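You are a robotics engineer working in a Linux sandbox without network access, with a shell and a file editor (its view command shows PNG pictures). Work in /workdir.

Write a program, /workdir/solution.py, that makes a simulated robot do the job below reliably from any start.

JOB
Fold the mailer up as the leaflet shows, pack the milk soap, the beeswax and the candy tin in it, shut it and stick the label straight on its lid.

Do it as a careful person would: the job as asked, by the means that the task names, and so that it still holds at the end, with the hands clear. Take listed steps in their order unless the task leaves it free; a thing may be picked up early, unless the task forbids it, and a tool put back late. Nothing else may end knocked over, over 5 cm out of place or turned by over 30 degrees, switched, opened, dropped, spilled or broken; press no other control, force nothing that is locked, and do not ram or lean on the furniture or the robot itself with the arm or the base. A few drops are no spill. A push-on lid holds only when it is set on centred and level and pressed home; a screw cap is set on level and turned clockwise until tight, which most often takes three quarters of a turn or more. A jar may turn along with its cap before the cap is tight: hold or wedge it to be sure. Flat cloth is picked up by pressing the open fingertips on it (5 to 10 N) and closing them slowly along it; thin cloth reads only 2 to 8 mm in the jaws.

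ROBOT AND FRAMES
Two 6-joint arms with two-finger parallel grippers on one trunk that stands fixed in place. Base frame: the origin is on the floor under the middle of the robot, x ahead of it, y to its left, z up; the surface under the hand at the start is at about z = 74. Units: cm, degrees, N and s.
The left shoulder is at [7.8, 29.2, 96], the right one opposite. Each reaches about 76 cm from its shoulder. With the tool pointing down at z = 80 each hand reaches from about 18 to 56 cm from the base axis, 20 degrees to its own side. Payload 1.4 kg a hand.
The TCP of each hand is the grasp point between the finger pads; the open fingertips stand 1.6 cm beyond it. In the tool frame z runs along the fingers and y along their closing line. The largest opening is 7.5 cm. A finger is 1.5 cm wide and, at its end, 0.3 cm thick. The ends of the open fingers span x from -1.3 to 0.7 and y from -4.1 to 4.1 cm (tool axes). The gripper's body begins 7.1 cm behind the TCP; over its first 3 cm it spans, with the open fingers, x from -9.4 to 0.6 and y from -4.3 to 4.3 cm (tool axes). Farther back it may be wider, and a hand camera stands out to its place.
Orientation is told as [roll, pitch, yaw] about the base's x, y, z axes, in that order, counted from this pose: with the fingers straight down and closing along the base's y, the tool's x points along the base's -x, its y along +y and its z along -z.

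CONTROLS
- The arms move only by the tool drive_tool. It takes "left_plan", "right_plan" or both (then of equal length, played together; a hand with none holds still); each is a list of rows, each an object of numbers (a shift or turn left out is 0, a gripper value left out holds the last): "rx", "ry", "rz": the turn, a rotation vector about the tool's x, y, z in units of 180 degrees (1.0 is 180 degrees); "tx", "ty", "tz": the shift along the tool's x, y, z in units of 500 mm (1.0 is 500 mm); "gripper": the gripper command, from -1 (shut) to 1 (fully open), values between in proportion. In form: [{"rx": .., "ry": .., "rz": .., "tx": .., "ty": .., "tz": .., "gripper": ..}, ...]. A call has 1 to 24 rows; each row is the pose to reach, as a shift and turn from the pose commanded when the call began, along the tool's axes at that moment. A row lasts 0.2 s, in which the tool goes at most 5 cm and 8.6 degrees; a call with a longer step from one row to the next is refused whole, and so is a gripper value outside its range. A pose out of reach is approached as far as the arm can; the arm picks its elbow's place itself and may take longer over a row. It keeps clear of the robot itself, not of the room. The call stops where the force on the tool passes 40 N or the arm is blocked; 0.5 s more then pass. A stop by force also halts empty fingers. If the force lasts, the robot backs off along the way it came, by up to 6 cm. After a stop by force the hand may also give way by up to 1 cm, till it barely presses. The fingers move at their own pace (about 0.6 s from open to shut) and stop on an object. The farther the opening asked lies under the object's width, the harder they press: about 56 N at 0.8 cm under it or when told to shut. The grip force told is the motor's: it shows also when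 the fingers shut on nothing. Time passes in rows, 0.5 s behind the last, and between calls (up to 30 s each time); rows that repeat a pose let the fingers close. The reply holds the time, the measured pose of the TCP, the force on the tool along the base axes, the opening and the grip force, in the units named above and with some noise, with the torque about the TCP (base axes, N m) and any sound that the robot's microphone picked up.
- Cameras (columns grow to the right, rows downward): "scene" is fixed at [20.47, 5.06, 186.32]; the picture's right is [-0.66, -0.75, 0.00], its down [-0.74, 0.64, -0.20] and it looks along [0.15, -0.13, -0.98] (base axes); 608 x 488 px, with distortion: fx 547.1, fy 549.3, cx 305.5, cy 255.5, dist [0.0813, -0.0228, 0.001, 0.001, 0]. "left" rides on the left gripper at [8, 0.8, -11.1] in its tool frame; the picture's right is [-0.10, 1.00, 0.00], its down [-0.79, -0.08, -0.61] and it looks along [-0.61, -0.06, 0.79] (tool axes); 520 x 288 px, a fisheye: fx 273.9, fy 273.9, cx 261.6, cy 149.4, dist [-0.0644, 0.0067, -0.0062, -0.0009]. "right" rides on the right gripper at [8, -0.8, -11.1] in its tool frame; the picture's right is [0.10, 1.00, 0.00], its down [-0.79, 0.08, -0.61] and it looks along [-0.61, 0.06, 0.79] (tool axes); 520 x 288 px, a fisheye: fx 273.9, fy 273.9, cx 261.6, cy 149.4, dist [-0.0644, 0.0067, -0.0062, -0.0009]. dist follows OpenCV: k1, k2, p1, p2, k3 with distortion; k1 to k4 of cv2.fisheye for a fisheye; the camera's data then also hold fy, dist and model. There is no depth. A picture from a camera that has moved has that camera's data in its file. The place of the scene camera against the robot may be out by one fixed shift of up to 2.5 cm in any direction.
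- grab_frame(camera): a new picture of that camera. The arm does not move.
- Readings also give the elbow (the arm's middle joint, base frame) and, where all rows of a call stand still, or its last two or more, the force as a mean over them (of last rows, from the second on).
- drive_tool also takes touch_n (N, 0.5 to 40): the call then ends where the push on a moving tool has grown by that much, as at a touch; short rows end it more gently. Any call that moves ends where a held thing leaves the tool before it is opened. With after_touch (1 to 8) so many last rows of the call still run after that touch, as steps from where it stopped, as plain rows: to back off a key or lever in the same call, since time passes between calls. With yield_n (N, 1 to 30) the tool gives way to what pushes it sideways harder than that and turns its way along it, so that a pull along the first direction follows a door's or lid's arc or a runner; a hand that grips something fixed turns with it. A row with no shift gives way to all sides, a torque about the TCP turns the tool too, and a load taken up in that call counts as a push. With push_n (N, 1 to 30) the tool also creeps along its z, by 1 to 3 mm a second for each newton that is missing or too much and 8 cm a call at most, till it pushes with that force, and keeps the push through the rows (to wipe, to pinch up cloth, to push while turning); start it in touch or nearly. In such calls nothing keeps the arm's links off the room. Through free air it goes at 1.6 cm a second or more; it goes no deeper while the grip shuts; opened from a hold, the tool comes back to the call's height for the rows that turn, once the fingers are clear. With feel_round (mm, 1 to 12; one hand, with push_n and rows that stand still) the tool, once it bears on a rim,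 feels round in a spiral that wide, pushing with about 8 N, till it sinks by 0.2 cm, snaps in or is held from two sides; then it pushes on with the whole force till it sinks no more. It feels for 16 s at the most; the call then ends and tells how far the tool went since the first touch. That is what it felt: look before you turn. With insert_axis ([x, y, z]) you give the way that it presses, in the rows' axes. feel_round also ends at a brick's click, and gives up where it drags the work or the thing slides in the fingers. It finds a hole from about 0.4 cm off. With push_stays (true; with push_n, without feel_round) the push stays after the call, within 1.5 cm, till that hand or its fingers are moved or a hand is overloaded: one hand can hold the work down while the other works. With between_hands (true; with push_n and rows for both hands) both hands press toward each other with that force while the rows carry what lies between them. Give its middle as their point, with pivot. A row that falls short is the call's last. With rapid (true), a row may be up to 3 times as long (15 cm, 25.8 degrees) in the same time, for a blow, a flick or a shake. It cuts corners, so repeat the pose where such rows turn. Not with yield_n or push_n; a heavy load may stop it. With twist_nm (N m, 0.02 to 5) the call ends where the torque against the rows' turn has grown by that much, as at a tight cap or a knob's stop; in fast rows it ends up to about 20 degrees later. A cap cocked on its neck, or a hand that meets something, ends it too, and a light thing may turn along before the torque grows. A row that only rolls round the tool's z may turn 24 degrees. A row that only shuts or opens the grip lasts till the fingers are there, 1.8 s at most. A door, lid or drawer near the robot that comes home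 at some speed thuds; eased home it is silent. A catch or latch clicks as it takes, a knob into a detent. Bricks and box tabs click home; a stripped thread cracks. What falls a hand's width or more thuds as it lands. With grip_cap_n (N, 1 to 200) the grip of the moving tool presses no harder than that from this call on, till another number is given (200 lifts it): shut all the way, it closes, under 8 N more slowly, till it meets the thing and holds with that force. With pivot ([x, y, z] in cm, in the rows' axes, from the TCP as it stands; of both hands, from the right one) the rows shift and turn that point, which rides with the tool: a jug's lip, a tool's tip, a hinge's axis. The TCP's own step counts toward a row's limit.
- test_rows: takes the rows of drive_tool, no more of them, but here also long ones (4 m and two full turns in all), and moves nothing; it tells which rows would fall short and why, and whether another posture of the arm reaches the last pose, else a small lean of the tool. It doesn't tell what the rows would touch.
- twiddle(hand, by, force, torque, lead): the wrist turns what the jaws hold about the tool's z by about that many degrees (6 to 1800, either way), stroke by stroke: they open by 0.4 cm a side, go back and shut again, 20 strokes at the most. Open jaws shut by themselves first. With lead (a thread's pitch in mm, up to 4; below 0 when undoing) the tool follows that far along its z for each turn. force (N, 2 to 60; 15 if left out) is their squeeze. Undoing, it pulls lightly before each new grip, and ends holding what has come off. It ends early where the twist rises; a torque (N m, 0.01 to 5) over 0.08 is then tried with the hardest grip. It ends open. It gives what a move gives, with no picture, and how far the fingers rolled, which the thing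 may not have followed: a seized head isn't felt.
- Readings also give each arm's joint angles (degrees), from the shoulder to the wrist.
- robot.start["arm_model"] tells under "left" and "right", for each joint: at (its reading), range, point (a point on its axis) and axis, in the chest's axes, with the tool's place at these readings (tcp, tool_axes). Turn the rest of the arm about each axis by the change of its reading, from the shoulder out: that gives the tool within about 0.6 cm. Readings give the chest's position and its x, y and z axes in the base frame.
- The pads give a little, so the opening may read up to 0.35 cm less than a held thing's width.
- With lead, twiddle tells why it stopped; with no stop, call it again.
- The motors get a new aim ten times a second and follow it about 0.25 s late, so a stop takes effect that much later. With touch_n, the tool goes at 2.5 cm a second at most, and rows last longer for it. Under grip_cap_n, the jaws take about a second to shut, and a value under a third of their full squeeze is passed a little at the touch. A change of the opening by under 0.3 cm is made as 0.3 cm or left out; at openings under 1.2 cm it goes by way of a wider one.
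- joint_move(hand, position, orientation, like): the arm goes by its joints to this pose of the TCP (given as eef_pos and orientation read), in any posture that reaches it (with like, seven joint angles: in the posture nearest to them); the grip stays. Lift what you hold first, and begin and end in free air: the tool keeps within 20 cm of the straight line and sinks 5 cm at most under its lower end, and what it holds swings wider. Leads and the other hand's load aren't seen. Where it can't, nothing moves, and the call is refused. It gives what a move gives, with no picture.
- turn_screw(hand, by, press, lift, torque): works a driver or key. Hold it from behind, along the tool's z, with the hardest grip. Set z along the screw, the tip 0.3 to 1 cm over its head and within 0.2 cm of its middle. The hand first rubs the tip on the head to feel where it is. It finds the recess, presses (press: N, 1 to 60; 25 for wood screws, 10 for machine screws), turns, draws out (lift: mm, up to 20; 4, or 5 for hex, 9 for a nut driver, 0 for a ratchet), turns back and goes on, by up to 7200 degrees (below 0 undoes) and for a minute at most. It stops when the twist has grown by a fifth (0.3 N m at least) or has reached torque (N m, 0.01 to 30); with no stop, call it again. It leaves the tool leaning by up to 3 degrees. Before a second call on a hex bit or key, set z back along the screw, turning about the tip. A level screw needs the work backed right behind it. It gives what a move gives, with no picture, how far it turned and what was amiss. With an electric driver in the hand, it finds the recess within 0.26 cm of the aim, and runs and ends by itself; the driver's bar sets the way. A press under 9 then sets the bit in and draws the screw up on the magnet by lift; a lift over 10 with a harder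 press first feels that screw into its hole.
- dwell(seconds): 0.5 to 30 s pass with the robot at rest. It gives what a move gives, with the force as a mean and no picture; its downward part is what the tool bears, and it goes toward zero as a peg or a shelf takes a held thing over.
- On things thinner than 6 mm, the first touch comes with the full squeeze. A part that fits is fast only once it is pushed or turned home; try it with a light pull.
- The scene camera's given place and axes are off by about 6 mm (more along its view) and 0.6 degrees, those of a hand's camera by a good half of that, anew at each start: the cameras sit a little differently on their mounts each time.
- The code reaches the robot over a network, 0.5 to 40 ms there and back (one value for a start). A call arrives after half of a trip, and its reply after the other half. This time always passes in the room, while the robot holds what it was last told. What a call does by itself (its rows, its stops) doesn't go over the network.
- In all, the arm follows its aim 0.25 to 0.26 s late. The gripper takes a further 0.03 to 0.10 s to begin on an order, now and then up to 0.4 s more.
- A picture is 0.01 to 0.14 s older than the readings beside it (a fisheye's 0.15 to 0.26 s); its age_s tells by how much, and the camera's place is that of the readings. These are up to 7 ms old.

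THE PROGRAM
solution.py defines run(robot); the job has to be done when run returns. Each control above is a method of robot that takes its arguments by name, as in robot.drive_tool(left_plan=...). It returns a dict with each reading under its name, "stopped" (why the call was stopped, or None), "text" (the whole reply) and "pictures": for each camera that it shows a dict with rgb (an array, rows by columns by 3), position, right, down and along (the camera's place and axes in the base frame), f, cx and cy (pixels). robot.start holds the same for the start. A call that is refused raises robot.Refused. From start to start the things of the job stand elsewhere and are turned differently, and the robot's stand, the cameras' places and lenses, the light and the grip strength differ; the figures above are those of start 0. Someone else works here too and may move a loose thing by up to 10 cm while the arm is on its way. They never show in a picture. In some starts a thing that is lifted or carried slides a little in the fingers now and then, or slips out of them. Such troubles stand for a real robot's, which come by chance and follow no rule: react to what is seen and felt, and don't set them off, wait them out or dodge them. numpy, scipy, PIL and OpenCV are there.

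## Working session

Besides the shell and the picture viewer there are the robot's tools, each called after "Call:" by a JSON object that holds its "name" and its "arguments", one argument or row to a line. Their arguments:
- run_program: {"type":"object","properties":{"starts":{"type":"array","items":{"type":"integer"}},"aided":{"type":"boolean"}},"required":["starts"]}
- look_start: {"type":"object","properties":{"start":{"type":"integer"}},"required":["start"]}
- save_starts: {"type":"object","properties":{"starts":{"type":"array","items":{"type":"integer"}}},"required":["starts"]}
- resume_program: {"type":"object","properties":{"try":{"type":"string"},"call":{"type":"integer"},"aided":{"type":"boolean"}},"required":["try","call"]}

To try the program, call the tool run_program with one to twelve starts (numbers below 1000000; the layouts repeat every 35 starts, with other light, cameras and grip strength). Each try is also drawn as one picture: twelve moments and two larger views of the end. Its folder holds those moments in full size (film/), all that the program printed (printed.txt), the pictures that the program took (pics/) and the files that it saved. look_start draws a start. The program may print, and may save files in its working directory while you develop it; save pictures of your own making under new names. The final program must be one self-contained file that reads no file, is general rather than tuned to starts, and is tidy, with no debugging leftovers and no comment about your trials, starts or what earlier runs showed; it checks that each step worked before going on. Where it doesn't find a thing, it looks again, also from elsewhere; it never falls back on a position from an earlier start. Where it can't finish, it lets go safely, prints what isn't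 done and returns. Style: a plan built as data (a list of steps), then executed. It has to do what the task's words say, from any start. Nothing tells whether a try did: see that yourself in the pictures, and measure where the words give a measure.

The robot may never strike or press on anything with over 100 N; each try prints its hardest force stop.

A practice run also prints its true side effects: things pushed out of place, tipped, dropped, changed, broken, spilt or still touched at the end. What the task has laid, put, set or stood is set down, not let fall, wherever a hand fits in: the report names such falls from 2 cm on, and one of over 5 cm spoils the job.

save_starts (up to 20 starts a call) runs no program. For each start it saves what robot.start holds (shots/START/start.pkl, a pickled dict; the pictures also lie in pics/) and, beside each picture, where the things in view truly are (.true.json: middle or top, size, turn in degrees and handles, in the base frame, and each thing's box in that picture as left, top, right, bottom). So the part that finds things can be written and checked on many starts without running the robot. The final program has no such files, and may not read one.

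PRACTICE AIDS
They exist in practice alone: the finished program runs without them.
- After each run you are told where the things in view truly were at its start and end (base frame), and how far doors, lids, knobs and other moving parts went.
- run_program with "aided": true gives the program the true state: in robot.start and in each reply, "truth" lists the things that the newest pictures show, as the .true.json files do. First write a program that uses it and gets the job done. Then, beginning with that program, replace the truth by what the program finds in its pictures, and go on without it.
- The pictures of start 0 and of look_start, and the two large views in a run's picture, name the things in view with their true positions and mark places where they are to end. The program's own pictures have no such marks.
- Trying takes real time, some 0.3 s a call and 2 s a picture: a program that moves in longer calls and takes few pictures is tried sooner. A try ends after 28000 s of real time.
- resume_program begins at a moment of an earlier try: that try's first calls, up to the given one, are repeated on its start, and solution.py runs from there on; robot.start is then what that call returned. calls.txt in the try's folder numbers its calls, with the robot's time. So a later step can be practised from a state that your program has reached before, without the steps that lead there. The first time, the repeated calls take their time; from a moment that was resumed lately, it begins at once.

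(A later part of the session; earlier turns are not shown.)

View /workdir/dev/v.jpg

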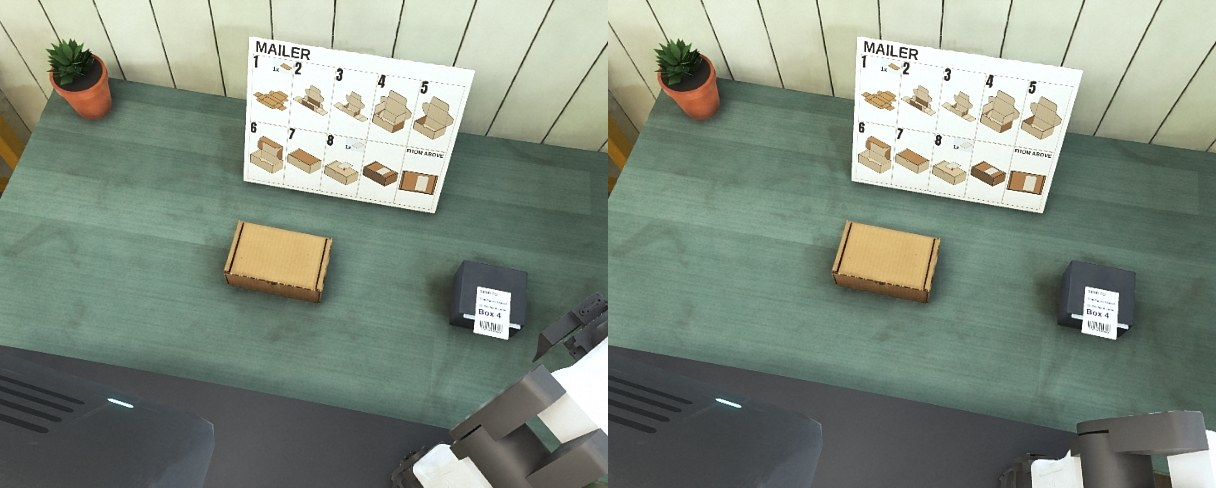

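```bash
cd /workdir; ls; cat src/80_job.py
```

```text
dev
pics
runs
shots
solution.py
src
start0
tools
# ---------------------------------------------------------------- the job

RESTING, STOWED = 45, 85   # how far an arm swings out: clear of the mailer, or of the whole table
BOX_LEANS = (30, 26, 34, 22, 38)
ANY_LEAN = range(0, 51, 5)
NUDGE = np.array([1.2, 1.2, 5])   # a site that changes by more than this has moved


class Job:
    """What is known of the room, and the actions of the plan. Each action checks its result and
    raises Trouble if it is wanting; called again, it goes on from the state that it finds."""

    def __init__(self, robot):
        self.room = Room()
        self.rig = Rig(robot, self.room.arms)
        self.sights = {hand: [] for hand in HANDS}
        self.holder, self.held_at, self.carried, self.label_hold = None, None, None, None
        self.packed, self.clicked, self.failed_grips = [], [], Counter()
        self.overview, self.loose, self.tries = None, (), 0
        self.upset = self.closing = False

    def angle(self, crease):
        return self.room.angles.get(crease, 0)

    # ------------------------------------------------------------ moving

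    def travel(self, hand, goal):
        start = self.rig.aimed[hand]
        if norm(goal.point - start.point) + norm(turn_between(goal.axes, start.axes)) > 0.5:
            others = self.rig.hulls(OTHER[hand])
            self.rig.follow({hand: find_way(self.room, hand, start, goal, others, self.tries)})

    def park(self, hand, swing=RESTING):
        self.travel(hand, self.room.arms[hand].parked(swing, self.rig.aimed[hand].width))

    def rest(self):
        for hand in HANDS:
            if not (self.holder and self.holder.hand == hand):
                self.park(hand)
                if hand in self.rig.unsure:
                    self.rig.synchronise(hand)

    def play(self, script, site):
        """Play a script that is written in the frame of a site (None: of the room)."""
        for entry in script:
            match entry:
                case Move():
                    self.rig.move(entry, site)
                case Travel(hand, None):
                    self.park(hand)
                case Travel(hand, goal):
                    self.travel(hand, goal if site is None else placed_goal(site, goal))
                case Scoop():
                    self.scoop(entry, site)
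                case Seat(moves) if 'click' not in self.rig.heard:
                    self.play(moves, site)
                case Wait(seconds):
                    self.rig.call('dwell', seconds=seconds)
                case Folded(angles):
                    self.room.place_mailer(self.room.site, {**self.room.angles, **angles})
                case Glance():
                    self.glance()
                case Holding(hand, least, most) if not least <= self.rig.opening(hand) <= most:
                    raise Trouble(f'the {hand} hand is {self.rig.opening(hand)} cm open')

    def scoop(self, entry, site):
        """A finger that has lost the edge is held back by it instead of sliding underneath."""
        for _ in range(5):
            self.play(entry.moves, site)
            lag = self.rig.aimed[entry.hand].point - self.rig.contact(entry.hand)
            if lag @ frame(site)[0] @ entry.ahead < 1.1:
                return
            self.rig.move(entry.undo, site)
        raise Trouble('the finger does not get under the card')

    def hold(self, holder):
        """Change to this hold on the mailer, or to none."""
        if self.holder is not holder:
            if self.holder:
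                self.play(self.holder.leave, self.held_at)
                self.holder = None
            self.rest()
            if holder:
                self.play(holder.take, self.room.site)
                self.holder, self.held_at = holder, self.room.site

    def back_off(self):
        """After trouble: put down what is carried, open the fingers, draw back and park."""
        self.holder, self.upset = None, self.room.site is not None
        actions = self.unload, self.draw_back, self.park, self.rig.synchronise
        for action, hand in product(actions, HANDS):
            try:
                action(hand)
            except MISHAPS as trouble:
                print(f'Backing off the {hand} hand: {trouble}')

    def unload(self, hand):
        if hand == 'left' and self.carried in ITEMS:
            holding, self.carried = held(ITEMS[self.carried]), None
            self.rig.call('dwell', seconds=1)
            if self.rig.opening(hand) > holding.least:
                goal = pushing(self.rig.aimed[hand], ZERO)
                lowered = shifted(goal, UP * (TABLE + 0.9 - goal.point[2]))
                self.rig.move(move(hand, lowered, step=0.8, touch_n=20))

    def draw_back(self, hand):
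        goal = pushing(self.rig.aimed[hand], ZERO)
        if goal.point[2] < TABLE + 22 and not (hand == 'right' and self.carried == 'label'):
            opened = goal._replace(width=min(self.rig.opening(hand) + 1.2, 7.5))
            self.rig.move(move(hand, goal, opened, hold=2))
            self.rig.move(move(hand, shifted(opened, UP - 6 * goal.axes[:, 2]), step=1.5))

    # ------------------------------------------------------------ looking

    def picture(self, camera):
        data, pose, _ = self.rig.frame(camera)
        picture = Picture(data, *pose)
        picture.keep_to_table(self.room)
        return picture

    def look(self, *pictures):
        """Find the mailer and its loose creases anew; if it is not where it was, search for it."""
        room, pictures = self.room, pictures or [self.picture('scene')]
        found = locate_mailer(pictures, room.site, room.angles, self.loose)
        if found[2] > 0.08:
            site = search_mailer(pictures[0], room.site, room.angles)
            found = min(found, locate_mailer(pictures, site, room.angles, self.loose),
                        key=lambda state: state[2])
        if found[2] > 0.25:
            raise Trouble('the mailer does not look as it should')
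        room.place_mailer(*found[:2])

    def glance(self):
        """Someone may have moved the mailer while the arm was on its way."""
        picture = self.picture('scene')
        site, _, doubt = locate_mailer([picture], self.room.site, self.room.angles)
        if max(norm((site - self.room.site) / NUDGE), doubt / 0.25) > 1 + self.tries / 2:
            raise Trouble('the mailer has moved')
        return picture

    def sighted(self, picture, name, around=None):
        """A thing's site in a picture, sought on all the table or only around a place."""
        room, steepness = self.room, unit(picture.position - GRID)[..., 2]
        x, y = GRID[..., 0] - room.near, GRID[..., 1]
        where = (x > 0) & (x < 50) & (y > room.right + 3) & (y < room.left - 3)
        where &= room.off_leaflet(GRID) > 1
        if around is None:
            where &= steepness > 0.45
        else:
            where &= (steepness > 0.25) & (norm(GRID[..., :2] - around[:2]) < 16)
        if name == 'label':
            return find_label(picture, where)
        return find_item(picture, name, where & (norm(GRID[..., :2] - room.site[:2]) > 9))

    def find(self, name, picture):
        """A thing's site from the scene camera's picture, or else from a hand's camera."""
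        room, hand = self.room, 'right' if name == 'label' else 'left'
        aims = [room.items[name]] if name in room.items else []
        aims += [(room.near + x, SIGN[hand] * y) for x, y in product((12, 34, 23), (46, 28, 10))]
        site = self.sighted(picture, name)
        for aim in aims:
            if site is None:
                self.travel(hand, overlook(room, hand, [*aim[:2], TABLE]))
                site = self.sighted(self.picture(hand), name)
        if site is None:
            raise Trouble(f'the {name} is nowhere to be seen')
        return site

    def in_box(self, name, picture):
        """A wall may hide an item from the scene camera; then a hand's camera looks in."""
        room = self.room
        if not shows_in_box(picture, name, room.site) and self.sighted(picture, name) is None:
            self.travel('left', overlook(room, 'left', frame(room.site)[1]))
            picture = self.picture('left')
        return shows_in_box(picture, name, room.site)

    def take_stock(self):
        """Find the mailer and the items anew, on the table or in the box."""
        if 'lid' in self.loose:
            self.look_at_lid()
        else:
            self.park('left', STOWED + 20 * (self.tries % 2))
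            picture = self.picture('scene')
            self.look(picture)
            if len(self.clicked) == 2 and not self.closing:
                self.packed = [name for name in ITEMS if self.in_box(name, picture)]
            self.room.items = {name: self.find(name, picture)
                               for name in ITEMS if name not in self.packed}
        self.upset = False

    def survey(self):
        room, rig = self.room, self.rig
        for hand in HANDS:
            rig.synchronise(hand)
        for hand in sorted(HANDS, key=lambda hand: -SIGN[hand] * rig.aimed[hand].point[1]):
            self.park(hand, STOWED + (0, 20, -20)[self.tries % 3])
        data = rig.frame('scene')[0]
        picture = Picture(data, *camera_pose(data))
        find_table(picture, room)
        picture.keep_to_table(room)
        site, rig.scene_pose, agreeing = seat_scene_camera(picture, find_blank(picture)[0])
        if agreeing < 80:
            raise Trouble('the blank is not to be seen')
        room.place_mailer(site, FLAT)
        picture = self.overview = Picture(data, *rig.scene_pose)
        find_table(picture, room)
        find_leaflet(picture, room, site)
        room.label = self.find('label', picture)
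        room.items = {name: self.find(name, picture) for name in ITEMS}

    def calibrate(self, views):
        """Learn how each arm's readings are off from its camera's views of the flat blank."""
        for hand, arm in self.room.arms.items():
            site, sights, fresh = self.room.site, self.sights[hand], []
            for goal in choose_views(self.room, hand, at_site(site, 5 * X[None])[0],
                                     views + min(self.tries, 3), [sight.q for sight in sights]):
                self.travel(hand, goal)
                fresh.append(sight_of_blank(*self.rig.frame(hand), self.room))
            self.park(hand)
            self.look()
            if norm((self.room.site - site) / [0.5, 0.5, 1.5]) > 1:
                raise Trouble('the blank has moved')
            sights += filter(None, fresh)
            if len(sights) < 3 or calibrate(arm, sights) < 0.7 * len(sights):
                sights.clear()
                raise Trouble(f'the views of the {hand} hand do not agree')
            self.rig.adopt(hand, self.rig.sent[hand])

    # ------------------------------------------------------------ folding

    def grips(self):
        """The named grips in which the mailer can be moved as it now is, and their approaches."""
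        if self.room.angles:
            return {hand: partial(by_front_wall, hand) for hand in HANDS}, [(2.6,)]
        return {(k, spin): partial(in_notches, self.room.arms, notches, spin)
                for k, notches in enumerate(NOTCH_PAIRS) for spin in (60, -30)}, NOTCH_APPROACH

    def bring(self, facing, scripts):
        """Take the mailer to where the hands can play these scripts, and clear the items away.
        Where it has stopped short of its target, the next shift leads it on by as much."""
        room, rows = self.room, [row for script in scripts for row in moments(script)]
        if self.angle('lid') > 20:
            return
        self.loose, lead = ('back',) if room.angles else (), ZERO
        for attempt in range(9):
            slack = min(room.slack(rows, room.site).min(), room.mailer_slack(room.site[None])[0])
            if slack >= 0.4:
                return self.clear_way(rows, [room.site], [])
            grips, approaches = self.grips()
            names, grips = zip(*grips.items())
            routes = Routes(room, grips, approaches, [self.failed_grips[name] for name in names])
            target, best = choose_site(room, rows, facing, routes)
            if best < -1.2 - 0.3 * self.tries:
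                raise Trouble('there is no room for the next folds')
            if slack >= min(best - 0.4, 0.3) - 0.1 * attempt:
                return self.clear_way(rows, [room.site], [])
            legs = routes.legs(target)
            self.clear_way(rows, np.concatenate([sites for _, sites in legs]),
                           [pair for k, sites in legs for pair in grips[k](sites).items()])
            k, sites = legs[0]
            self.shift(names[k], grips[k], np.r_[sites[:-1], sites[-1:] + lead])
            lead = np.clip(lead + site_change(room.site, target), -NUDGE, NUDGE) * (len(legs) == 1)
        raise Trouble('the mailer does not get to its place')

    def shift(self, name, grip, sites):
        """Take the mailer through the sites in one grip, and see where it has got to."""
        room = self.room
        self.failed_grips[name] += 1
        if room.angles:
            self.hold(WALL_HOLD[name])
            self.play(carry(name, sites), None)
            self.held_at = sites[-1]
        else:
            self.rest()
            self.play(slide_blank(grip, sites), None)
        self.failed_grips[name] -= 1
        room.place_mailer(sites[-1], room.angles)
        self.rest()
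        self.look()
        if self.holder and norm((room.site - self.held_at) / NUDGE) > 1:
            self.hold(None)

    def fold(self, holder, script, least):
        """Play a script under a hold, unless its creases already stand at their `least` angles.
        Of each pair of these the first is demanded at the first try, the second later on."""
        def wanting(which):
            return [name for name, angles in least.items() if self.angle(name) < angles[which]]

        if not wanting(0):
            return
        if self.tries and holder and holder is not BASE_HOLD:
            self.bring(0, [holder.take + holder.bear + script])
        self.hold(holder)
        if holder and not self.rig.aimed[holder.hand].force.any():
            self.play(holder.bear, self.held_at)
        self.loose = tuple(dict.fromkeys(['back', *least]))
        self.play(script, self.room.site)
        self.rest()
        self.look()
        for name in wanting(min(self.tries, 1)):
            raise Trouble(f'the {name} stands at only {self.angle(name):.0f} degrees')

    def crease(self, holder, write, wall, least):
        self.fold(holder, write(self.angle(wall)), {wall: least})

    def roll(self, holder, hand):
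        script = roll_side_wall(hand, curled=hand + ' top' in self.room.angles)
        self.fold(holder, script, {hand + ' outer': (66, 66)})

    def click(self, hand):
        """Press a rolled wall till its tabs are heard to click home."""
        if hand in self.clicked:
            return
        self.hold(None)
        self.look()
        self.play((reseat_tabs(hand) if self.tries else []) + click_side_wall(hand), self.room.site)
        self.rest()
        self.loose = ('back', hand + ' outer')
        self.look()
        if self.angle(hand + ' outer') < 62:
            self.rig.heard = ''
        if 'click' not in self.rig.heard:
            raise Trouble(f'the {hand} wall did not click')
        self.room.place_mailer(self.room.site, {**self.room.angles, **side_folded(hand)})
        self.clicked.append(hand)
        self.rig.heard = ''

    # ------------------------------------------------------------ the items

    def clear_way(self, rows, sites, tracks):
        """Move the items that lie where the mailer or the hands will pass, or behind the mailer."""
        room = self.room
        for hand in HANDS:
            goals = stack([row[hand] for row in rows if hand in row])
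            tracks = [*tracks, (hand, placed_goal(sites[-1], goals))]
        card = at_site(sites, surface_points(room.angles, 3.0)).reshape(-1, 3)
        behind = GRID[::4, ::4][GRID[::4, ::4, 1] < sites[-1][1] + 14]
        busy = KDTree(np.r_[trodden(room, tracks), card[card[:, 2] < TABLE + 3], behind][:, :2])

        def helps(name):
            now = busy.query(room.items[name][:2])[0]
            if now >= ITEMS[name].length / 2 + 1.5:
                return False
            return now + 2 < busy.query(choose_parking(room, name, 30, busy, self.overview)[:2])[0]

        for _ in range(len(room.items) + 2):
            names = list(filter(helps, room.items))
            if names:
                self.hold(None)
                easiest = min(names, key=lambda name: not choose_grip(room, name, ANY_LEAN))
                self.relocate(easiest, busy)

    def take(self, name, site, lean):
        """Pick up an item, checking its place from just above it."""
        item = ITEMS[name]
        self.play([Travel('left', item_grip(item, lean, 8))], site)
        seen = self.sighted(self.picture('left'), name, site)
        if seen is None and self.tries % 3 < 2:
            raise Trouble(f'the {name} is not where it was')
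        change = site_change(site, site if seen is None else seen)
        change[2] *= item.length != item.width
        if norm(change / [3, 3, 25]) > 1:
            self.room.items[name] = seen
            raise Trouble(f'the {name} has moved')
        self.carried = name
        del self.room.items[name]
        self.play(pick_up(item, lean, min(15 + 5 * self.tries, 30)), site + change)

    def relocate(self, name, busy):
        """Put an item where it is out of the way and easy to take; a far one is drawn nearer."""
        room = self.room
        grip = choose_grip(room, name, ANY_LEAN)
        if grip:
            parking = choose_parking(room, name, grip[1], busy, self.overview)
            self.take(name, *grip)
            self.play(set_down(ITEMS[name], grip[1]), parking)
            self.carried, room.items[name] = None, parking
        else:
            site, script = choose_rake(room, name)
            self.play(script, site)
        self.take_stock()

    def pack(self, name):
        room = self.room
        if name in self.packed:
            return
        self.hold(None)
        self.rest()
        for _ in range(3):
            grip = choose_grip(room, name, BOX_LEANS)
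            if grip:
                break
            self.relocate(name, room.surroundings())
        else:
            raise Trouble(f'the {name} is out of reach')
        self.take(name, *grip)
        self.play(put_in(ITEMS[name], grip[1]), room.site)
        self.carried = None
        self.take_stock()
        if name not in self.packed:
            raise Trouble(f'the {name} is not in the box')

    # ------------------------------------------------------------ the lid

    def look_at_lid(self):
        """From above alone, the angles of the lid and of its flap cannot be told apart."""
        self.rest()
        rim = frame(self.room.site)[1] + 7 * UP
        self.travel('right', overlook(self.room, 'right', rim, 90, 55, 36))
        side_view = self.picture('right')
        self.park('right')
        self.look(self.picture('scene'), side_view)

    def wings_inside(self):
        """A low lid hides the wings that are inside, and spreads those that are not."""
        lid, wing = self.angle('lid'), min(self.angle(hand + ' wing') for hand in HANDS)
        return lid > 30 and wing > np.interp(lid, [40, 60, 80], [74, 50, 30])

    def flap_inside(self):
        x, _, z = on_panel('tuck', self.room.angles, *PANELS['tuck'].outline[0])
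        return x > -WALL_X - np.interp(self.angle('lid'), [65, 80], [1, 3]) and z < LID_TOP - 1

    def closing_script(self):
        """The script that shuts the lid from the state that it is in."""
        lid, tuck = self.room.angles.get('lid', -4), np.clip(self.angle('tuck'), 0, 90)
        if not self.wings_inside():
            most = 56 if lid < 25 else 92
            twisted = {hand: min(self.angle(hand + ' wing'), most) for hand in HANDS}
            return fold_wings(lid, tuck, twisted) + fold_tuck(tuck) + lower_flap() + press_lid()
        if not self.flap_inside():
            return reach_flap(min(lid, 44), tuck) + fold_tuck(tuck) + lower_flap() + press_lid()
        return [Travel('right', shifted(on_lid(60), 2 * UP)), Glance(), *press_lid()]

    def shut(self):
        self.hold(None)
        self.closing, self.loose = True, ('lid', 'tuck', 'left wing', 'right wing')
        if self.angle('lid') > 47 and not (self.wings_inside() and self.flap_inside()):
            self.play(raise_lid(self.room.angles), self.room.site)
            self.look_at_lid()
        self.play(self.closing_script(), self.room.site)
        self.look_at_lid()
        if not (self.wings_inside() and self.flap_inside()):
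            raise Trouble('the wings and the flap are not all inside the box')
        if self.angle('lid') < max(80 - 4 * self.tries, 72):
            raise Trouble(f'the lid stands at only {self.angle("lid"):.0f} degrees')
        self.loose = ()
        self.room.place_mailer(self.room.site, SHUT_BOX)
        self.look()

    # ------------------------------------------------------------ the label

    def labelled(self):
        """With both hands away: how the label lies on the lid, or None."""
        self.rest()
        picture = self.picture('scene')
        self.look(picture)
        return fit_label(picture, self.room.site, np.eye(3), LID_TOP * UP)

    def fetch_label(self):
        room = self.room
        if self.carried or self.label_hold and self.labelled() is not None:
            return
        self.park('right', STOWED)
        room.label = self.find('label', self.picture('scene'))
        hold, pitch, pull = choose_peeling(room, self.failed_grips)
        approach, *pinching, drawing_off = peel_label(hold, pitch, pull)
        self.failed_grips[hold, pitch] += 1
        self.play([approach], room.label)
        seen = self.sighted(self.picture('scene'), 'label')
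        if seen is not None and norm(site_change(room.label, seen)[:2]) > 1.2 + 2 * self.tries:
            self.failed_grips[hold, pitch] -= 1
            raise Trouble('the label has moved')
        self.play(pinching, room.label)
        self.carried, self.label_hold = 'label', hold
        self.play([drawing_off], room.label)

    def lay_label(self):
        """Hold the label over the lid, see how it sits in the fingers and lay it to suit."""
        room = self.room
        if not self.carried:
            return
        pitch = choose_laying(room, self.label_hold)[0]
        approach, *laying = lay_label(self.label_hold, pitch)
        self.play([approach], room.site)
        change = fit_label(self.glance(), room.site, *label_over_lid(pitch, 3)[1:])
        self.carried = None
        if change is None:
            raise Trouble('the label is not in the fingers')
        site = room.site - change[2] * UP
        self.play(laying, site - frame(site)[0] @ (change * [0.8, 1, 0]))
        if self.labelled() is None:
            self.carried = 'label'
            raise Trouble('the label has not stayed on the lid')

    def press_label(self):
        self.play(press_label(), self.room.site)
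        change = self.labelled()
        if change is None:
            raise Trouble('the label is not on the lid')
        print(f'The label lies {norm(change[:2]):.1f} cm off the middle of the lid, '
              f'turned by {abs(change[2]):.0f} degrees.')


# ---------------------------------------------------------------- the plan

# `action` is a method of Job; after a failure the plan goes on from so many steps `back`.
Step = namedtuple('Step', 'name action arguments back', defaults=((), 0))
TRIES, PATIENCE = 6, 2000   # tries of one step; seconds after which no step is tried again

BASE_HOLD = base_hold()
WALL_HOLD = {hand: wall_hold(hand) for hand in HANDS}
END_WALLS = [lift_front_wall(), BASE_HOLD.bear + lift_back_wall() + fold_back_wall(),
             fold_front_wall(), WALL_HOLD['left'].take]
CLOSING = [fold_wings(-4, 0, dict.fromkeys(HANDS, 0)) + fold_tuck(0) + lower_flap() + press_lid(),
           lay_label(LabelHold(0, -1), 30) + press_label()]


def side_steps(hand, back_wall_free):
    """The steps for one side. The back wall gives way until the first side holds it."""
    holder = WALL_HOLD[OTHER[hand]]
    ears, back, lift, roll = scripts = [write(hand) for write in (
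        fold_ears, right_back_wall, lift_side_wall, roll_side_wall)]

    def upright(least):
        step = Step('stand the back wall upright', Job.fold, (holder, back, {'back': least}))
        return [step] if back_wall_free else []

    before, after = upright((78, 72)), upright((84, 78))
    return [
        Step(f'place the mailer for its {hand} side', Job.bring,
             (0, [sum(scripts, holder.take + holder.bear), click_side_wall(hand)])),
        *before,
        Step(f'fold the {hand} ears in', Job.fold,
             (holder, ears, {hand + ' front ear': (45, -90), hand + ' back ear': (62, 50)}),
             len(before)),
        *after,
        Step(f'lift the {hand} wall', Job.fold, (holder, lift, {hand + ' outer': (25, 20)})),
        Step(f'roll the {hand} wall over the ears', Job.roll, (holder, hand), 1 + len(after)),
        Step(f'click the {hand} wall home', Job.click, (hand,), 1)]


PLAN = [
    Step('find the blank, the items and the label', Job.survey),
    Step('calibrate the arms', Job.calibrate, (4,)),
    Step('turn the blank across the table', Job.bring, (90, END_WALLS)),
    Step('calibrate the arms again', Job.calibrate, (5,)),
    Step('lift the front wall', Job.fold, (None, lift_front_wall(), {'front': (12, 10)})),
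    Step('lift the back wall', Job.fold, (BASE_HOLD, lift_back_wall(), {'back': (30, 25)})),
    Step('fold the back wall up', Job.crease, (BASE_HOLD, fold_back_wall, 'back', (75, 70))),
    Step('fold the front wall up', Job.crease, (None, fold_front_wall, 'front', (72, 65))),
    *side_steps('right', back_wall_free=True),
    *side_steps('left', back_wall_free=False),
    Step('place the box for packing', Job.bring, (0, CLOSING)),
    *[Step(f'pack the {name}', Job.pack, (name,)) for name in ITEMS],
    Step('place the box for closing', Job.bring, (0, CLOSING)),
    Step('shut the lid with its wings and its flap inside', Job.shut, back=1),
    Step('peel the label off', Job.fetch_label),
    Step('lay the label on the lid', Job.lay_label, back=1),
    Step('press the label down', Job.press_label)]


def run(robot):
    job, failures, index = Job(robot), Counter(), 0
    while index < len(PLAN):
        step, job.tries = PLAN[index], failures[index]
        try:
            if job.upset:
                job.take_stock()
            step.action(job, *step.arguments)
            index += 1
        except MISHAPS as trouble:
            print(f'Trouble in "{step.name}": {trouble}')
            job.back_off()
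            failures[index] += 1
            if failures[index] >= TRIES or job.rig.reply['time'] > PATIENCE:
                print('Not done:', '; '.join(step.name for step in PLAN[index:]))
                return
            index -= step.back
    print('The mailer is folded, packed, shut and labelled.')
```

```bash
cd /workdir; cat src/60_vision.py
```

```text
# ---------------------------------------------------------------- seeing

CELL = 0.5
GRID = np.stack(np.meshgrid(np.arange(10, 100, CELL), np.arange(-80, 80, CELL), [TABLE],
                            indexing='ij'), -1)[:, :, 0]
MID_TABLE = GRID[30:130:3, 60:-60:3]
Shape = namedtuple('Shape', 'points tangents normals')
RIMS = [trace_outline(panel.outline, 0.8) for panel in PANELS.values()]
RIM_POINTS, RIM_TANGENTS, RIM_CORNERS = map(np.concatenate, zip(*RIMS))
RIM_PANEL = np.repeat(np.arange(len(RIMS)), [len(rim[0]) for rim in RIMS])
RIM_SPLITS = np.flatnonzero(np.diff(RIM_PANEL)) + 1


def ramp(value, zero, one):
    return np.clip((value - zero) / (one - zero), 0, 1)


def mailer_shape(site, angles):
    placed, (turn, origin) = fold_panels(angles), frame(site)
    axes, shifts = map(np.array, zip(*[placed[name] for name in PANELS]))
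    axes, shifts = (turn @ axes)[RIM_PANEL], (shifts @ turn.T + origin)[RIM_PANEL]
    return Shape(apply(axes, RIM_POINTS) + shifts, apply(axes, RIM_TANGENTS), axes[..., 2])


def camera_pose(data):
    axes = np.stack([data['right'], data['down'], data['along']], -1)
    return np.array(data['position'], float), Rotation.from_matrix(axes).as_matrix()


class Picture:
    """A picture with its camera's pose. Colours are log ratios against the table's green, so
    that the light and the camera's cast drop out: `red` and `blue` to green, and `light`."""

    def __init__(self, data, position, axes):
        self.lens, self.position, self.axes = data, position, axes
        rgb = cv2.GaussianBlur(data['rgb'].astype(np.float32), (0, 0), 0.8) + 4
        red, green, blue = np.moveaxis(np.log(rgb), -1, 0)
        tones = np.stack([red - green, blue - green, green], -1)
        table = self.table_tone(tones)
        self.red, self.blue, self.light = np.moveaxis(tones - table, -1, 0)
        self.warmth = rgb[..., 0] - np.exp(table[0] - table[1] + 0.28) * rgb[..., 2]
        lit, grey = ramp(self.light, -1.3, -0.9), ramp(self.red + self.blue, 0.12, 0.2)
        richness = self.card_richness()
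        brown, yellow = (self.red - self.blue) / richness, -self.blue / richness
        self.green = lit * (1 - grey) * ramp(self.red, 0.16, 0.1) * ramp(self.blue, -0.26, -0.18)
        self.white = grey * ramp(self.light, 0.08, 0.2) * ramp(self.blue, -0.13, -0.07)
        self.card = lit * ramp(brown, 0.28, 0.38) * ramp(yellow, 0.04, 0.1)
        self.evidence = self.card - self.green - 0.3 * self.white

    def table_tone(self, tones):
        for places in (MID_TABLE, GRID[10:140:2, 20:-20:2]):
            seen = self.sample(tones, places, np.nan).reshape(-1, 3)
            seen = seen[(seen[:, 0] < 0) & (seen[:, 2] > 3.2)]
            if len(seen) > 50:
                break
        if len(seen) < 20:
            raise Trouble('the table is not in view')
        tone = np.median(seen[seen[:, 0] <= np.percentile(seen[:, 0], 60)], 0)
        for _ in range(4):
            near = norm((seen - tone) / [0.08, 0.08, 0.5])
            tone = np.median(seen[near <= max(1.2, near.min())], 0)
        return tone

    def card_richness(self):
        """Strong light bleaches the card: the share of its full colour that is left."""
        lit_card = (self.blue < -0.04) & (self.light > 0.1)
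        brown = self.sample((self.red - self.blue) * lit_card, MID_TABLE) / 0.5
        return np.clip(np.median(np.r_[brown[brown > 0.4], np.ones(15)]), 0.6, 1)

    def project(self, points):
        x, y, z = np.moveaxis((points - self.position) @ self.axes, -1, 0)
        lens, k = self.lens, self.lens['dist']
        if lens['model'] == 'fisheye':
            radius = np.hypot(x, y) + 1e-9
            angle = np.arctan2(radius, z)
            scale = angle / radius * np.polyval([*k[3::-1], 1], np.minimum(angle, 1.25) ** 2)
            u, v = x * scale, y * scale
        else:
            x, y = x / z, y / z
            r2 = np.minimum(x * x + y * y, 1)
            scale = np.polyval([k[4], k[1], k[0], 1], r2) + 2 * (k[2] * y + k[3] * x)
            u, v = x * scale + k[3] * r2, y * scale + k[2] * r2
        return np.stack([lens['f'] * u + lens['cx'], lens['fy'] * v + lens['cy']], -1)

    @staticmethod
    def at_pixels(image, pixels, outside=0.0):
        return cv2.remap(image.astype(np.float32, copy=False), pixels.astype(np.float32), None,
                         cv2.INTER_LINEAR, borderValue=[outside] * 4)

    def sample(self, image, points, outside=0.0):
        return self.at_pixels(image, self.project(points), outside)

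    def margin(self, points):
        """How many pixels inside the picture's border the points lie."""
        pixels = self.project(points)
        return np.minimum(pixels, self.red.shape[::-1] - pixels).min(-1)

    def mask(self, polygons):
        mask = np.zeros(self.red.shape, np.uint8)
        for pixels in polygons:
            cv2.fillPoly(mask, [np.round(pixels * 16).astype(np.int32)], 1, shift=4)
        return mask

    def keep_to_table(self, room):
        """The floor has the colour of card, so what lies beyond the table's rim says nothing."""
        rim = trace_outline([(room.near + 0.5, room.right), (110, room.right), (110, room.left),
                             (room.near + 0.5, room.left)], 3.0)[0] + TABLE * UP
        self.evidence *= self.mask([self.project(rim)])

    def silhouette(self, shape):
        return self.mask(np.split(self.project(shape.points), RIM_SPLITS))

    def overlap(self, shape):
        return float(np.sum(self.evidence, where=self.silhouette(shape) > 0))

    def edges(self, shape, reach):
        """Pair the shape's outline with the card's edges found within so many pixels of it:
        rim indices, shifts onto the card's face, the edges' pixels and their normals."""
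        pixels, mask = self.project(shape.points), self.silhouette(shape)
        tangents = unit(self.project(shape.points + 0.1 * shape.tangents) - pixels)
        normals = tangents @ [[0, 1], [-1, 0]]
        behind, before = self.at_pixels(mask, pixels[:, None] + [[-3], [3]] * normals[:, None]).T
        index = np.flatnonzero((abs(behind - before) > 0.8) & ~RIM_CORNERS)
        if not len(index):
            return index, np.zeros((0, 3)), np.zeros((0, 2)), np.zeros((0, 2))
        normals = normals[index] * np.sign(behind - before)[index, None]
        lift = shape.normals[index] * CARD / 2
        moved = self.project(shape.points[index] + lift) - pixels[index]
        outward = np.sign(dot(moved, normals))[:, None]
        pixels, offsets = pixels[index] + outward * moved, np.arange(-reach - 3, reach + 3.1, 0.5)
        lines = pixels[:, None] + offsets[:, None] * normals[:, None]
        warmth, evidence = self.at_pixels(self.warmth, lines), self.at_pixels(self.evidence, lines)
        drop = warmth[:, 3:-7] - warmth[:, 7:-3]
        a, b, c, offsets = drop[:, :-2], drop[:, 1:-1], drop[:, 2:], offsets[6:-6]
        peak = (b > 6) & (b > a) & (b >= c) & (evidence[:, :-12] > 0.5) & (evidence[:, 12:] < -0.2)
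        best = np.arange(len(b)), np.argmax(b * peak * (1 - 0.3 * abs(offsets) / reach), 1)
        a, b, c, good = a[best], b[best], c[best], peak[best]
        found = offsets[best[1]] + 0.25 * (a - c) / np.minimum(a - 2 * b + c, -1e-6)
        return (index[good], (outward * lift)[good], (pixels + found[:, None] * normals)[good],
                normals[good])


def align(pictures, shape_of, prior, reaches, start=None):
    """Fit the parameters of a shape to the edges in the pictures. Gives them, their information
    and how many points of the outline lie on an edge."""
    x = np.zeros(len(prior)) if start is None else start
    for reach in reaches:
        pairs = [picture.edges(shape_of(x), reach) for picture in pictures]

        def misses(x):
            points = shape_of(x).points
            return np.concatenate([dot(picture.project(points[index] + lift) - pixels, normals)
                                   for picture, (index, lift, pixels, normals)
                                   in zip(pictures, pairs)])

        x, information = fit(misses, prior, max(0.7, reach / 4), x, 2)
    return x, information, int(np.sum(abs(misses(x)) < 1.2))


def locate_mailer(pictures, site, angles, free=()):
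    """The mailer's site, the angles of the `free` creases, and the share of its silhouette that
    the pictures gainsay. The search starts from what is expected."""
    def state(x):
        return site + x[:3], {**angles, **{name: angles.get(name, 0) + change
                                           for name, change in zip(free, x[3:])}}

    def score(x):
        shape = mailer_shape(*state(x))
        return sum(picture.overlap(shape) for picture in pictures) - abs(x[3:]).sum()

    def swept(x):
        for names in 2 * [('lid', name) if name == 'tuck' else (name,) for name in free]:
            sweep = list(product(*[np.arange(0, 121, 15) - angles.get(name, 0) for name in names]))
            trials = np.tile(x, (len(sweep) + 1, 1))
            trials[1:, [3 + free.index(name) for name in names]] = sweep
            x = max(trials, key=score)
        return x

    def climbed(x, shift, bend, levels=3):
        return climb(score, x, [shift, shift, 2 * shift] + len(free) * [bend], levels)[0]

    def aligned(x):
        return x + align(pictures, lambda change: mailer_shape(*state(x + change)),
                         [0.5, 0.5, 1.5] + len(free) * [2.0], (4, 3, 2))[0]

    expected = np.zeros(3 + len(free))
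    if_moved = climbed(swept(climbed(expected, 2, 0)), 1, 8)
    if_in_place = climbed(climbed(swept(expected), 0, 8), 0.5, 4, 2)
    x = max(aligned(if_moved), aligned(if_in_place), key=score)
    shape = mailer_shape(*state(x))
    inside = np.concatenate([picture.evidence[cv2.erode(picture.silhouette(shape), None) > 0]
                             for picture in pictures])
    return *state(x), (np.sum(inside < -0.5) + 50) / (np.sum(abs(inside) > 0.5) + 50)


def search_mailer(picture, site, angles):
    """The likeliest site of a mailer that has been pushed or turned a good way."""
    if not angles:
        return find_blank(picture)[0]
    changes = product(range(-12, 13, 4), range(-12, 13, 4), range(-40, 41, 20))
    return max(site + list(changes), key=lambda site: picture.overlap(mailer_shape(site, angles)))


def resect(picture, site, prior):
    """The shift and turn, about the site, that take the flat blank to where the picture shows
    it; their information; and the number of edge points that agree."""
    flat, centre = mailer_shape(site, FLAT), frame(site)[1]

    def shape_of(x):
        turn = rot(x[3:])
        return Shape((flat.points - centre) @ turn.T + centre + x[:3], flat.tangents @ turn.T,
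                     flat.normals @ turn.T)

    x = climb(lambda x: picture.overlap(shape_of(x)), np.zeros(6), [2, 2, 1, 0, 0, 4], 3)[0]
    return align([picture], shape_of, prior, (12, 8, 5, 3, 3), x)


def seat_scene_camera(picture, site):
    """The blank's site, and the pose of the fixed camera set right by the blank's known size.
    What this camera then shows is the room's frame; the arms are calibrated to it."""
    x, _, agreeing = resect(picture, site, [5, 5, 2.5, 0.4, 0.4, 10])
    site = site + x[[0, 1, 5]]
    centre, back = frame(site)[1], rot(np.r_[x[3:5], 0]).T
    position = back @ (picture.position - centre - x[2] * UP) + centre
    return site, (position, back @ picture.axes), agreeing


def best_placement(evidence, outlines, bearings, margin=0.0):
    """The site at which outlines cover the most evidence, given on the grid, and its mean there
    less that in a margin round them."""
    size = int((max(norm(np.array(outline)).max() for outline in outlines) + margin) / CELL) + 2
    best = -np.inf, None
    for angle in bearings:
        inside = np.zeros((2 * size + 1,) * 2, np.float32)
        for outline in outlines:
            cells = np.array(outline) @ rot(angle * UP)[:2, :2].T / CELL + size
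            cv2.fillPoly(inside, [np.round(cells[:, ::-1] * 16).astype(np.int32)], 1, shift=4)
        around = cv2.dilate(inside, None, iterations=int(margin / CELL)) - inside
        stencil = inside / inside.sum() - around / max(around.sum(), 1)
        scores = cv2.filter2D(evidence, -1, stencil, borderType=cv2.BORDER_CONSTANT)
        cell = np.unravel_index(scores.argmax(), scores.shape)
        best = max(best, (scores[cell], (*GRID[cell][:2], angle)), key=lambda pair: pair[0])
    return np.array(best[1]), best[0]


def find_blank(picture):
    outlines = [panel.outline for panel in PANELS.values()]
    return best_placement(picture.sample(picture.evidence, GRID), outlines, range(-180, 180, 5))


def find_table(picture, room):
    green = ndimage.binary_opening(picture.sample(picture.green, GRID) > 0.5, np.ones((3, 3)))
    rows, columns = (np.flatnonzero(green.sum(axis) * CELL > 8) for axis in (1, 0))
    if not (len(rows) and len(columns)):
        raise Trouble('the table is not in view')
    room.near, (room.right, room.left) = GRID[rows[0], 0, 0], GRID[0, columns[[0, -1]], 1]


def find_leaflet(picture, room, blank):
    """The leaflet is the largest pale patch at the back of the table; fit a line to its foot."""
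    covered = cv2.dilate(picture.silhouette(mailer_shape(blank, FLAT)), None, iterations=4)
    pale = picture.sample((1 - picture.green) * (picture.light > 0) * (1 - covered), GRID) > 0.5
    pale &= (abs(GRID[..., 0] - room.near - 49) < 11) & (abs(GRID[..., 1]) < 45)
    patches, count = ndimage.label(ndimage.binary_opening(pale, np.ones((2, 5))))
    if count:
        patch = patches == 1 + np.bincount(patches.ravel())[1:].argmax()
        x, y = np.where(patch, GRID[..., 0], np.inf).min(0), GRID[0, :, 1]
        x, y = x[x < x.min() + 8] - CELL / 2, y[x < x.min() + 8]
        line = fit(lambda k: np.median(x) + k[0] + k[1] * (y - y.mean()) - x, [5, 1], 0.4)[0]
        room.leaflet = np.array([np.median(x) + line[0], y.mean(), line[1]])


def footprint(length, width):
    """The outline of a thing that is round where length and width are the same."""
    if length == width:
        return heading(np.arange(0, 360, 20.0))[:, :2] * length / 2
    return np.array([(1, 1), (1, -1), (-1, -1), (-1, 1)]) * [length / 2, width / 2]


def fit_face(picture, evidence, outline, heights, site):
    """Refine a thing's site so that its outline at these heights takes in the most evidence."""
    rim = trace_outline(outline, 1.5)[0]
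    points = np.concatenate([rim + height * UP for height in heights])

    def score(site):
        hull = cv2.convexHull(picture.project(at_site(site, points)).astype(np.float32))
        return np.sum(evidence, where=picture.mask([hull[:, 0]]) > 0)

    return climb(score, site, [0.8, 0.8, 8], 5)[0]


def item_colour(picture, name, table_light=-np.inf):
    red, blue, light = picture.red, picture.blue, picture.light
    if name == 'candy tin':
        return ramp(red + blue, 0.42, 0.52) * ramp(red, 0.28, 0.38) * ramp(light, -1.8, -1.4)
    if name == 'beeswax':
        return ramp(blue, -0.36, -0.46) * ramp(red + blue, 0, -0.1)
    return picture.green * ramp(light - table_light, 0.12, 0.25)


def find_item(picture, name, where):
    """The site of an item within the cells `where` of the grid, or None. The soap is a paler
    green than the table round it; the others have their own colour round a white print."""
    item = ITEMS[name]
    top, outline = GRID + item.height * UP, footprint(item.length, item.width)
    light = picture.sample(picture.light * picture.green, top)
    background = cv2.medianBlur(np.uint8(np.clip(128 + 100 * light, 0, 255)), 35) / 100 - 1.28
    colour = picture.sample(item_colour(picture, name), top)
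    printed = (1 - picture.green) * (1 - picture.card) * ramp(picture.light, -0.8, -0.5)
    if name == 'milk soap':
        colour *= ramp(light - background, 0.12, 0.25)
    else:
        framed = cv2.dilate(colour, np.ones((11, 11), np.uint8)) * picture.sample(printed, top)
        colour = np.maximum(colour, 0.7 * framed)
    bearings = [0] if item.length == item.width else range(-90, 90, 10)
    site, score = best_placement(colour * where, [outline], bearings, 1.0)
    if score < 0.35:
        return None
    cell = np.unravel_index(norm(GRID[..., :2] - site[:2]).argmin(), where.shape)
    own = item_colour(picture, name, background[cell])
    evidence = 2 * own - np.maximum(own, picture.green + picture.card)
    if name == 'milk soap':
        return fit_face(picture, evidence, outline, [item.height], site)
    coloured_from = 1.2 if name == 'candy tin' else 0.5
    return fit_face(picture, evidence + 0.3 * printed, outline, [coloured_from, item.height], site)


def shows_in_box(picture, name, site):
    floor = np.array(list(product(np.arange(-5, 5.1, CELL), np.arange(-8, 8.1, CELL), [1.8])))
    colour = picture.sample(item_colour(picture, name), at_site(site, floor)[None])
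    return colour.sum() * CELL ** 2 > 3


def find_label(picture, where):
    """The site of the label on its dark feeder, its x pointing from the free end to the feeder."""
    top, outline = GRID + FEEDER_SIZE[2] * UP, footprint(*LABEL_SIZE)
    white = cv2.morphologyEx(picture.sample(picture.white, top), cv2.MORPH_CLOSE, np.ones((4, 4)))
    dark = picture.sample(ramp(picture.light, -0.3, -0.6), top)
    beside_dark = cv2.blur(dark, (25, 25)) > 0.12
    site, score = best_placement(white * (where & beside_dark), [outline], range(-90, 90, 10), 1.5)
    if score < 0.45:
        return None
    evidence = 2 * ramp(picture.light, -0.1, 0.3) * (1 - picture.green) - 1
    site = fit_face(picture, evidence, outline, [FEEDER_SIZE[2]], site)
    ends = at_site(site, np.array([[(k * 7, y, FEEDER_SIZE[2]) for y in range(-4, 5)]
                                   for k in (1, -1)]))
    ahead, behind = picture.sample(picture.light, ends).mean(1)
    return site if ahead < behind else site + [0, 0, 180]


def fit_label(picture, site, axes, middle):
    """How the label is shifted and turned from where it should be in a plane, which is given in
    the frame of a site; None if it is not there."""
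    shares = np.linspace(-0.49, 0.49, 50)
    spots = np.stack(np.meshgrid(shares, shares, 0), -1)[:, :, 0] * [*LABEL_SIZE, 0]
    evidence = picture.white - picture.card - picture.green

    def plainness(change):
        points = (spots @ rot(change[2] * UP).T + change * [1, 1, 0]) @ axes.T + middle
        return picture.sample(evidence, at_site(site, points)).mean()

    change, plain = climb(plainness, ZERO, [0.8, 0.8, 8], 5)
    return change if plain > 0.4 and norm(change / [4, 4, 60]) < 1 else None


# A hand camera's sight of the flat blank: the joint readings, the blank's place and turn in the
# camera's axes, its middle in the room, and the weights of a miss.
Sight = namedtuple('Sight', 'q place turn centre weights')
ERROR_SPREAD = [1.5, 2, 2, 4, 2, 4, 1.5, 1.5, 1, 1, 1] + 3 * [0.5] + 3 * [0.4]


def sight_of_blank(data, pose, q, room):
    picture = Picture(data, *pose)
    picture.keep_to_table(room)
    x, information, agreeing = resect(picture, room.site, 3 * [3] + 3 * [6])
    if agreeing < 50:
        return None
    centre = frame(room.site)[1]
    spread = np.linalg.inv(information) + np.diag(3 * [0.1 ** 2] + 3 * [0.2 ** 2])
    return Sight(q, (centre + x[:3] - picture.position) @ picture.axes, picture.axes.T @ rot(x[3:]),
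                 centre, np.linalg.inv(np.linalg.cholesky(spread)))


def calibrate(arm, sights):
    """Set the arm's error from its sights; gives how many of them bear it out."""
    q, place, turn, centre, weights = map(np.array, zip(*sights))

    def misses(error):
        position, axes = arm.camera(q, error)
        return apply(weights, np.c_[position + apply(axes, place) - centre,
                                    turn_between(np.eye(3), axes @ turn)])

    for scale in (np.inf, 6, 2.5):
        arm.error = fit(lambda error: misses(error).ravel(), ERROR_SPREAD, scale, arm.error, 3)[0]
    return int(np.sum(norm(misses(arm.error)) < 5))
```

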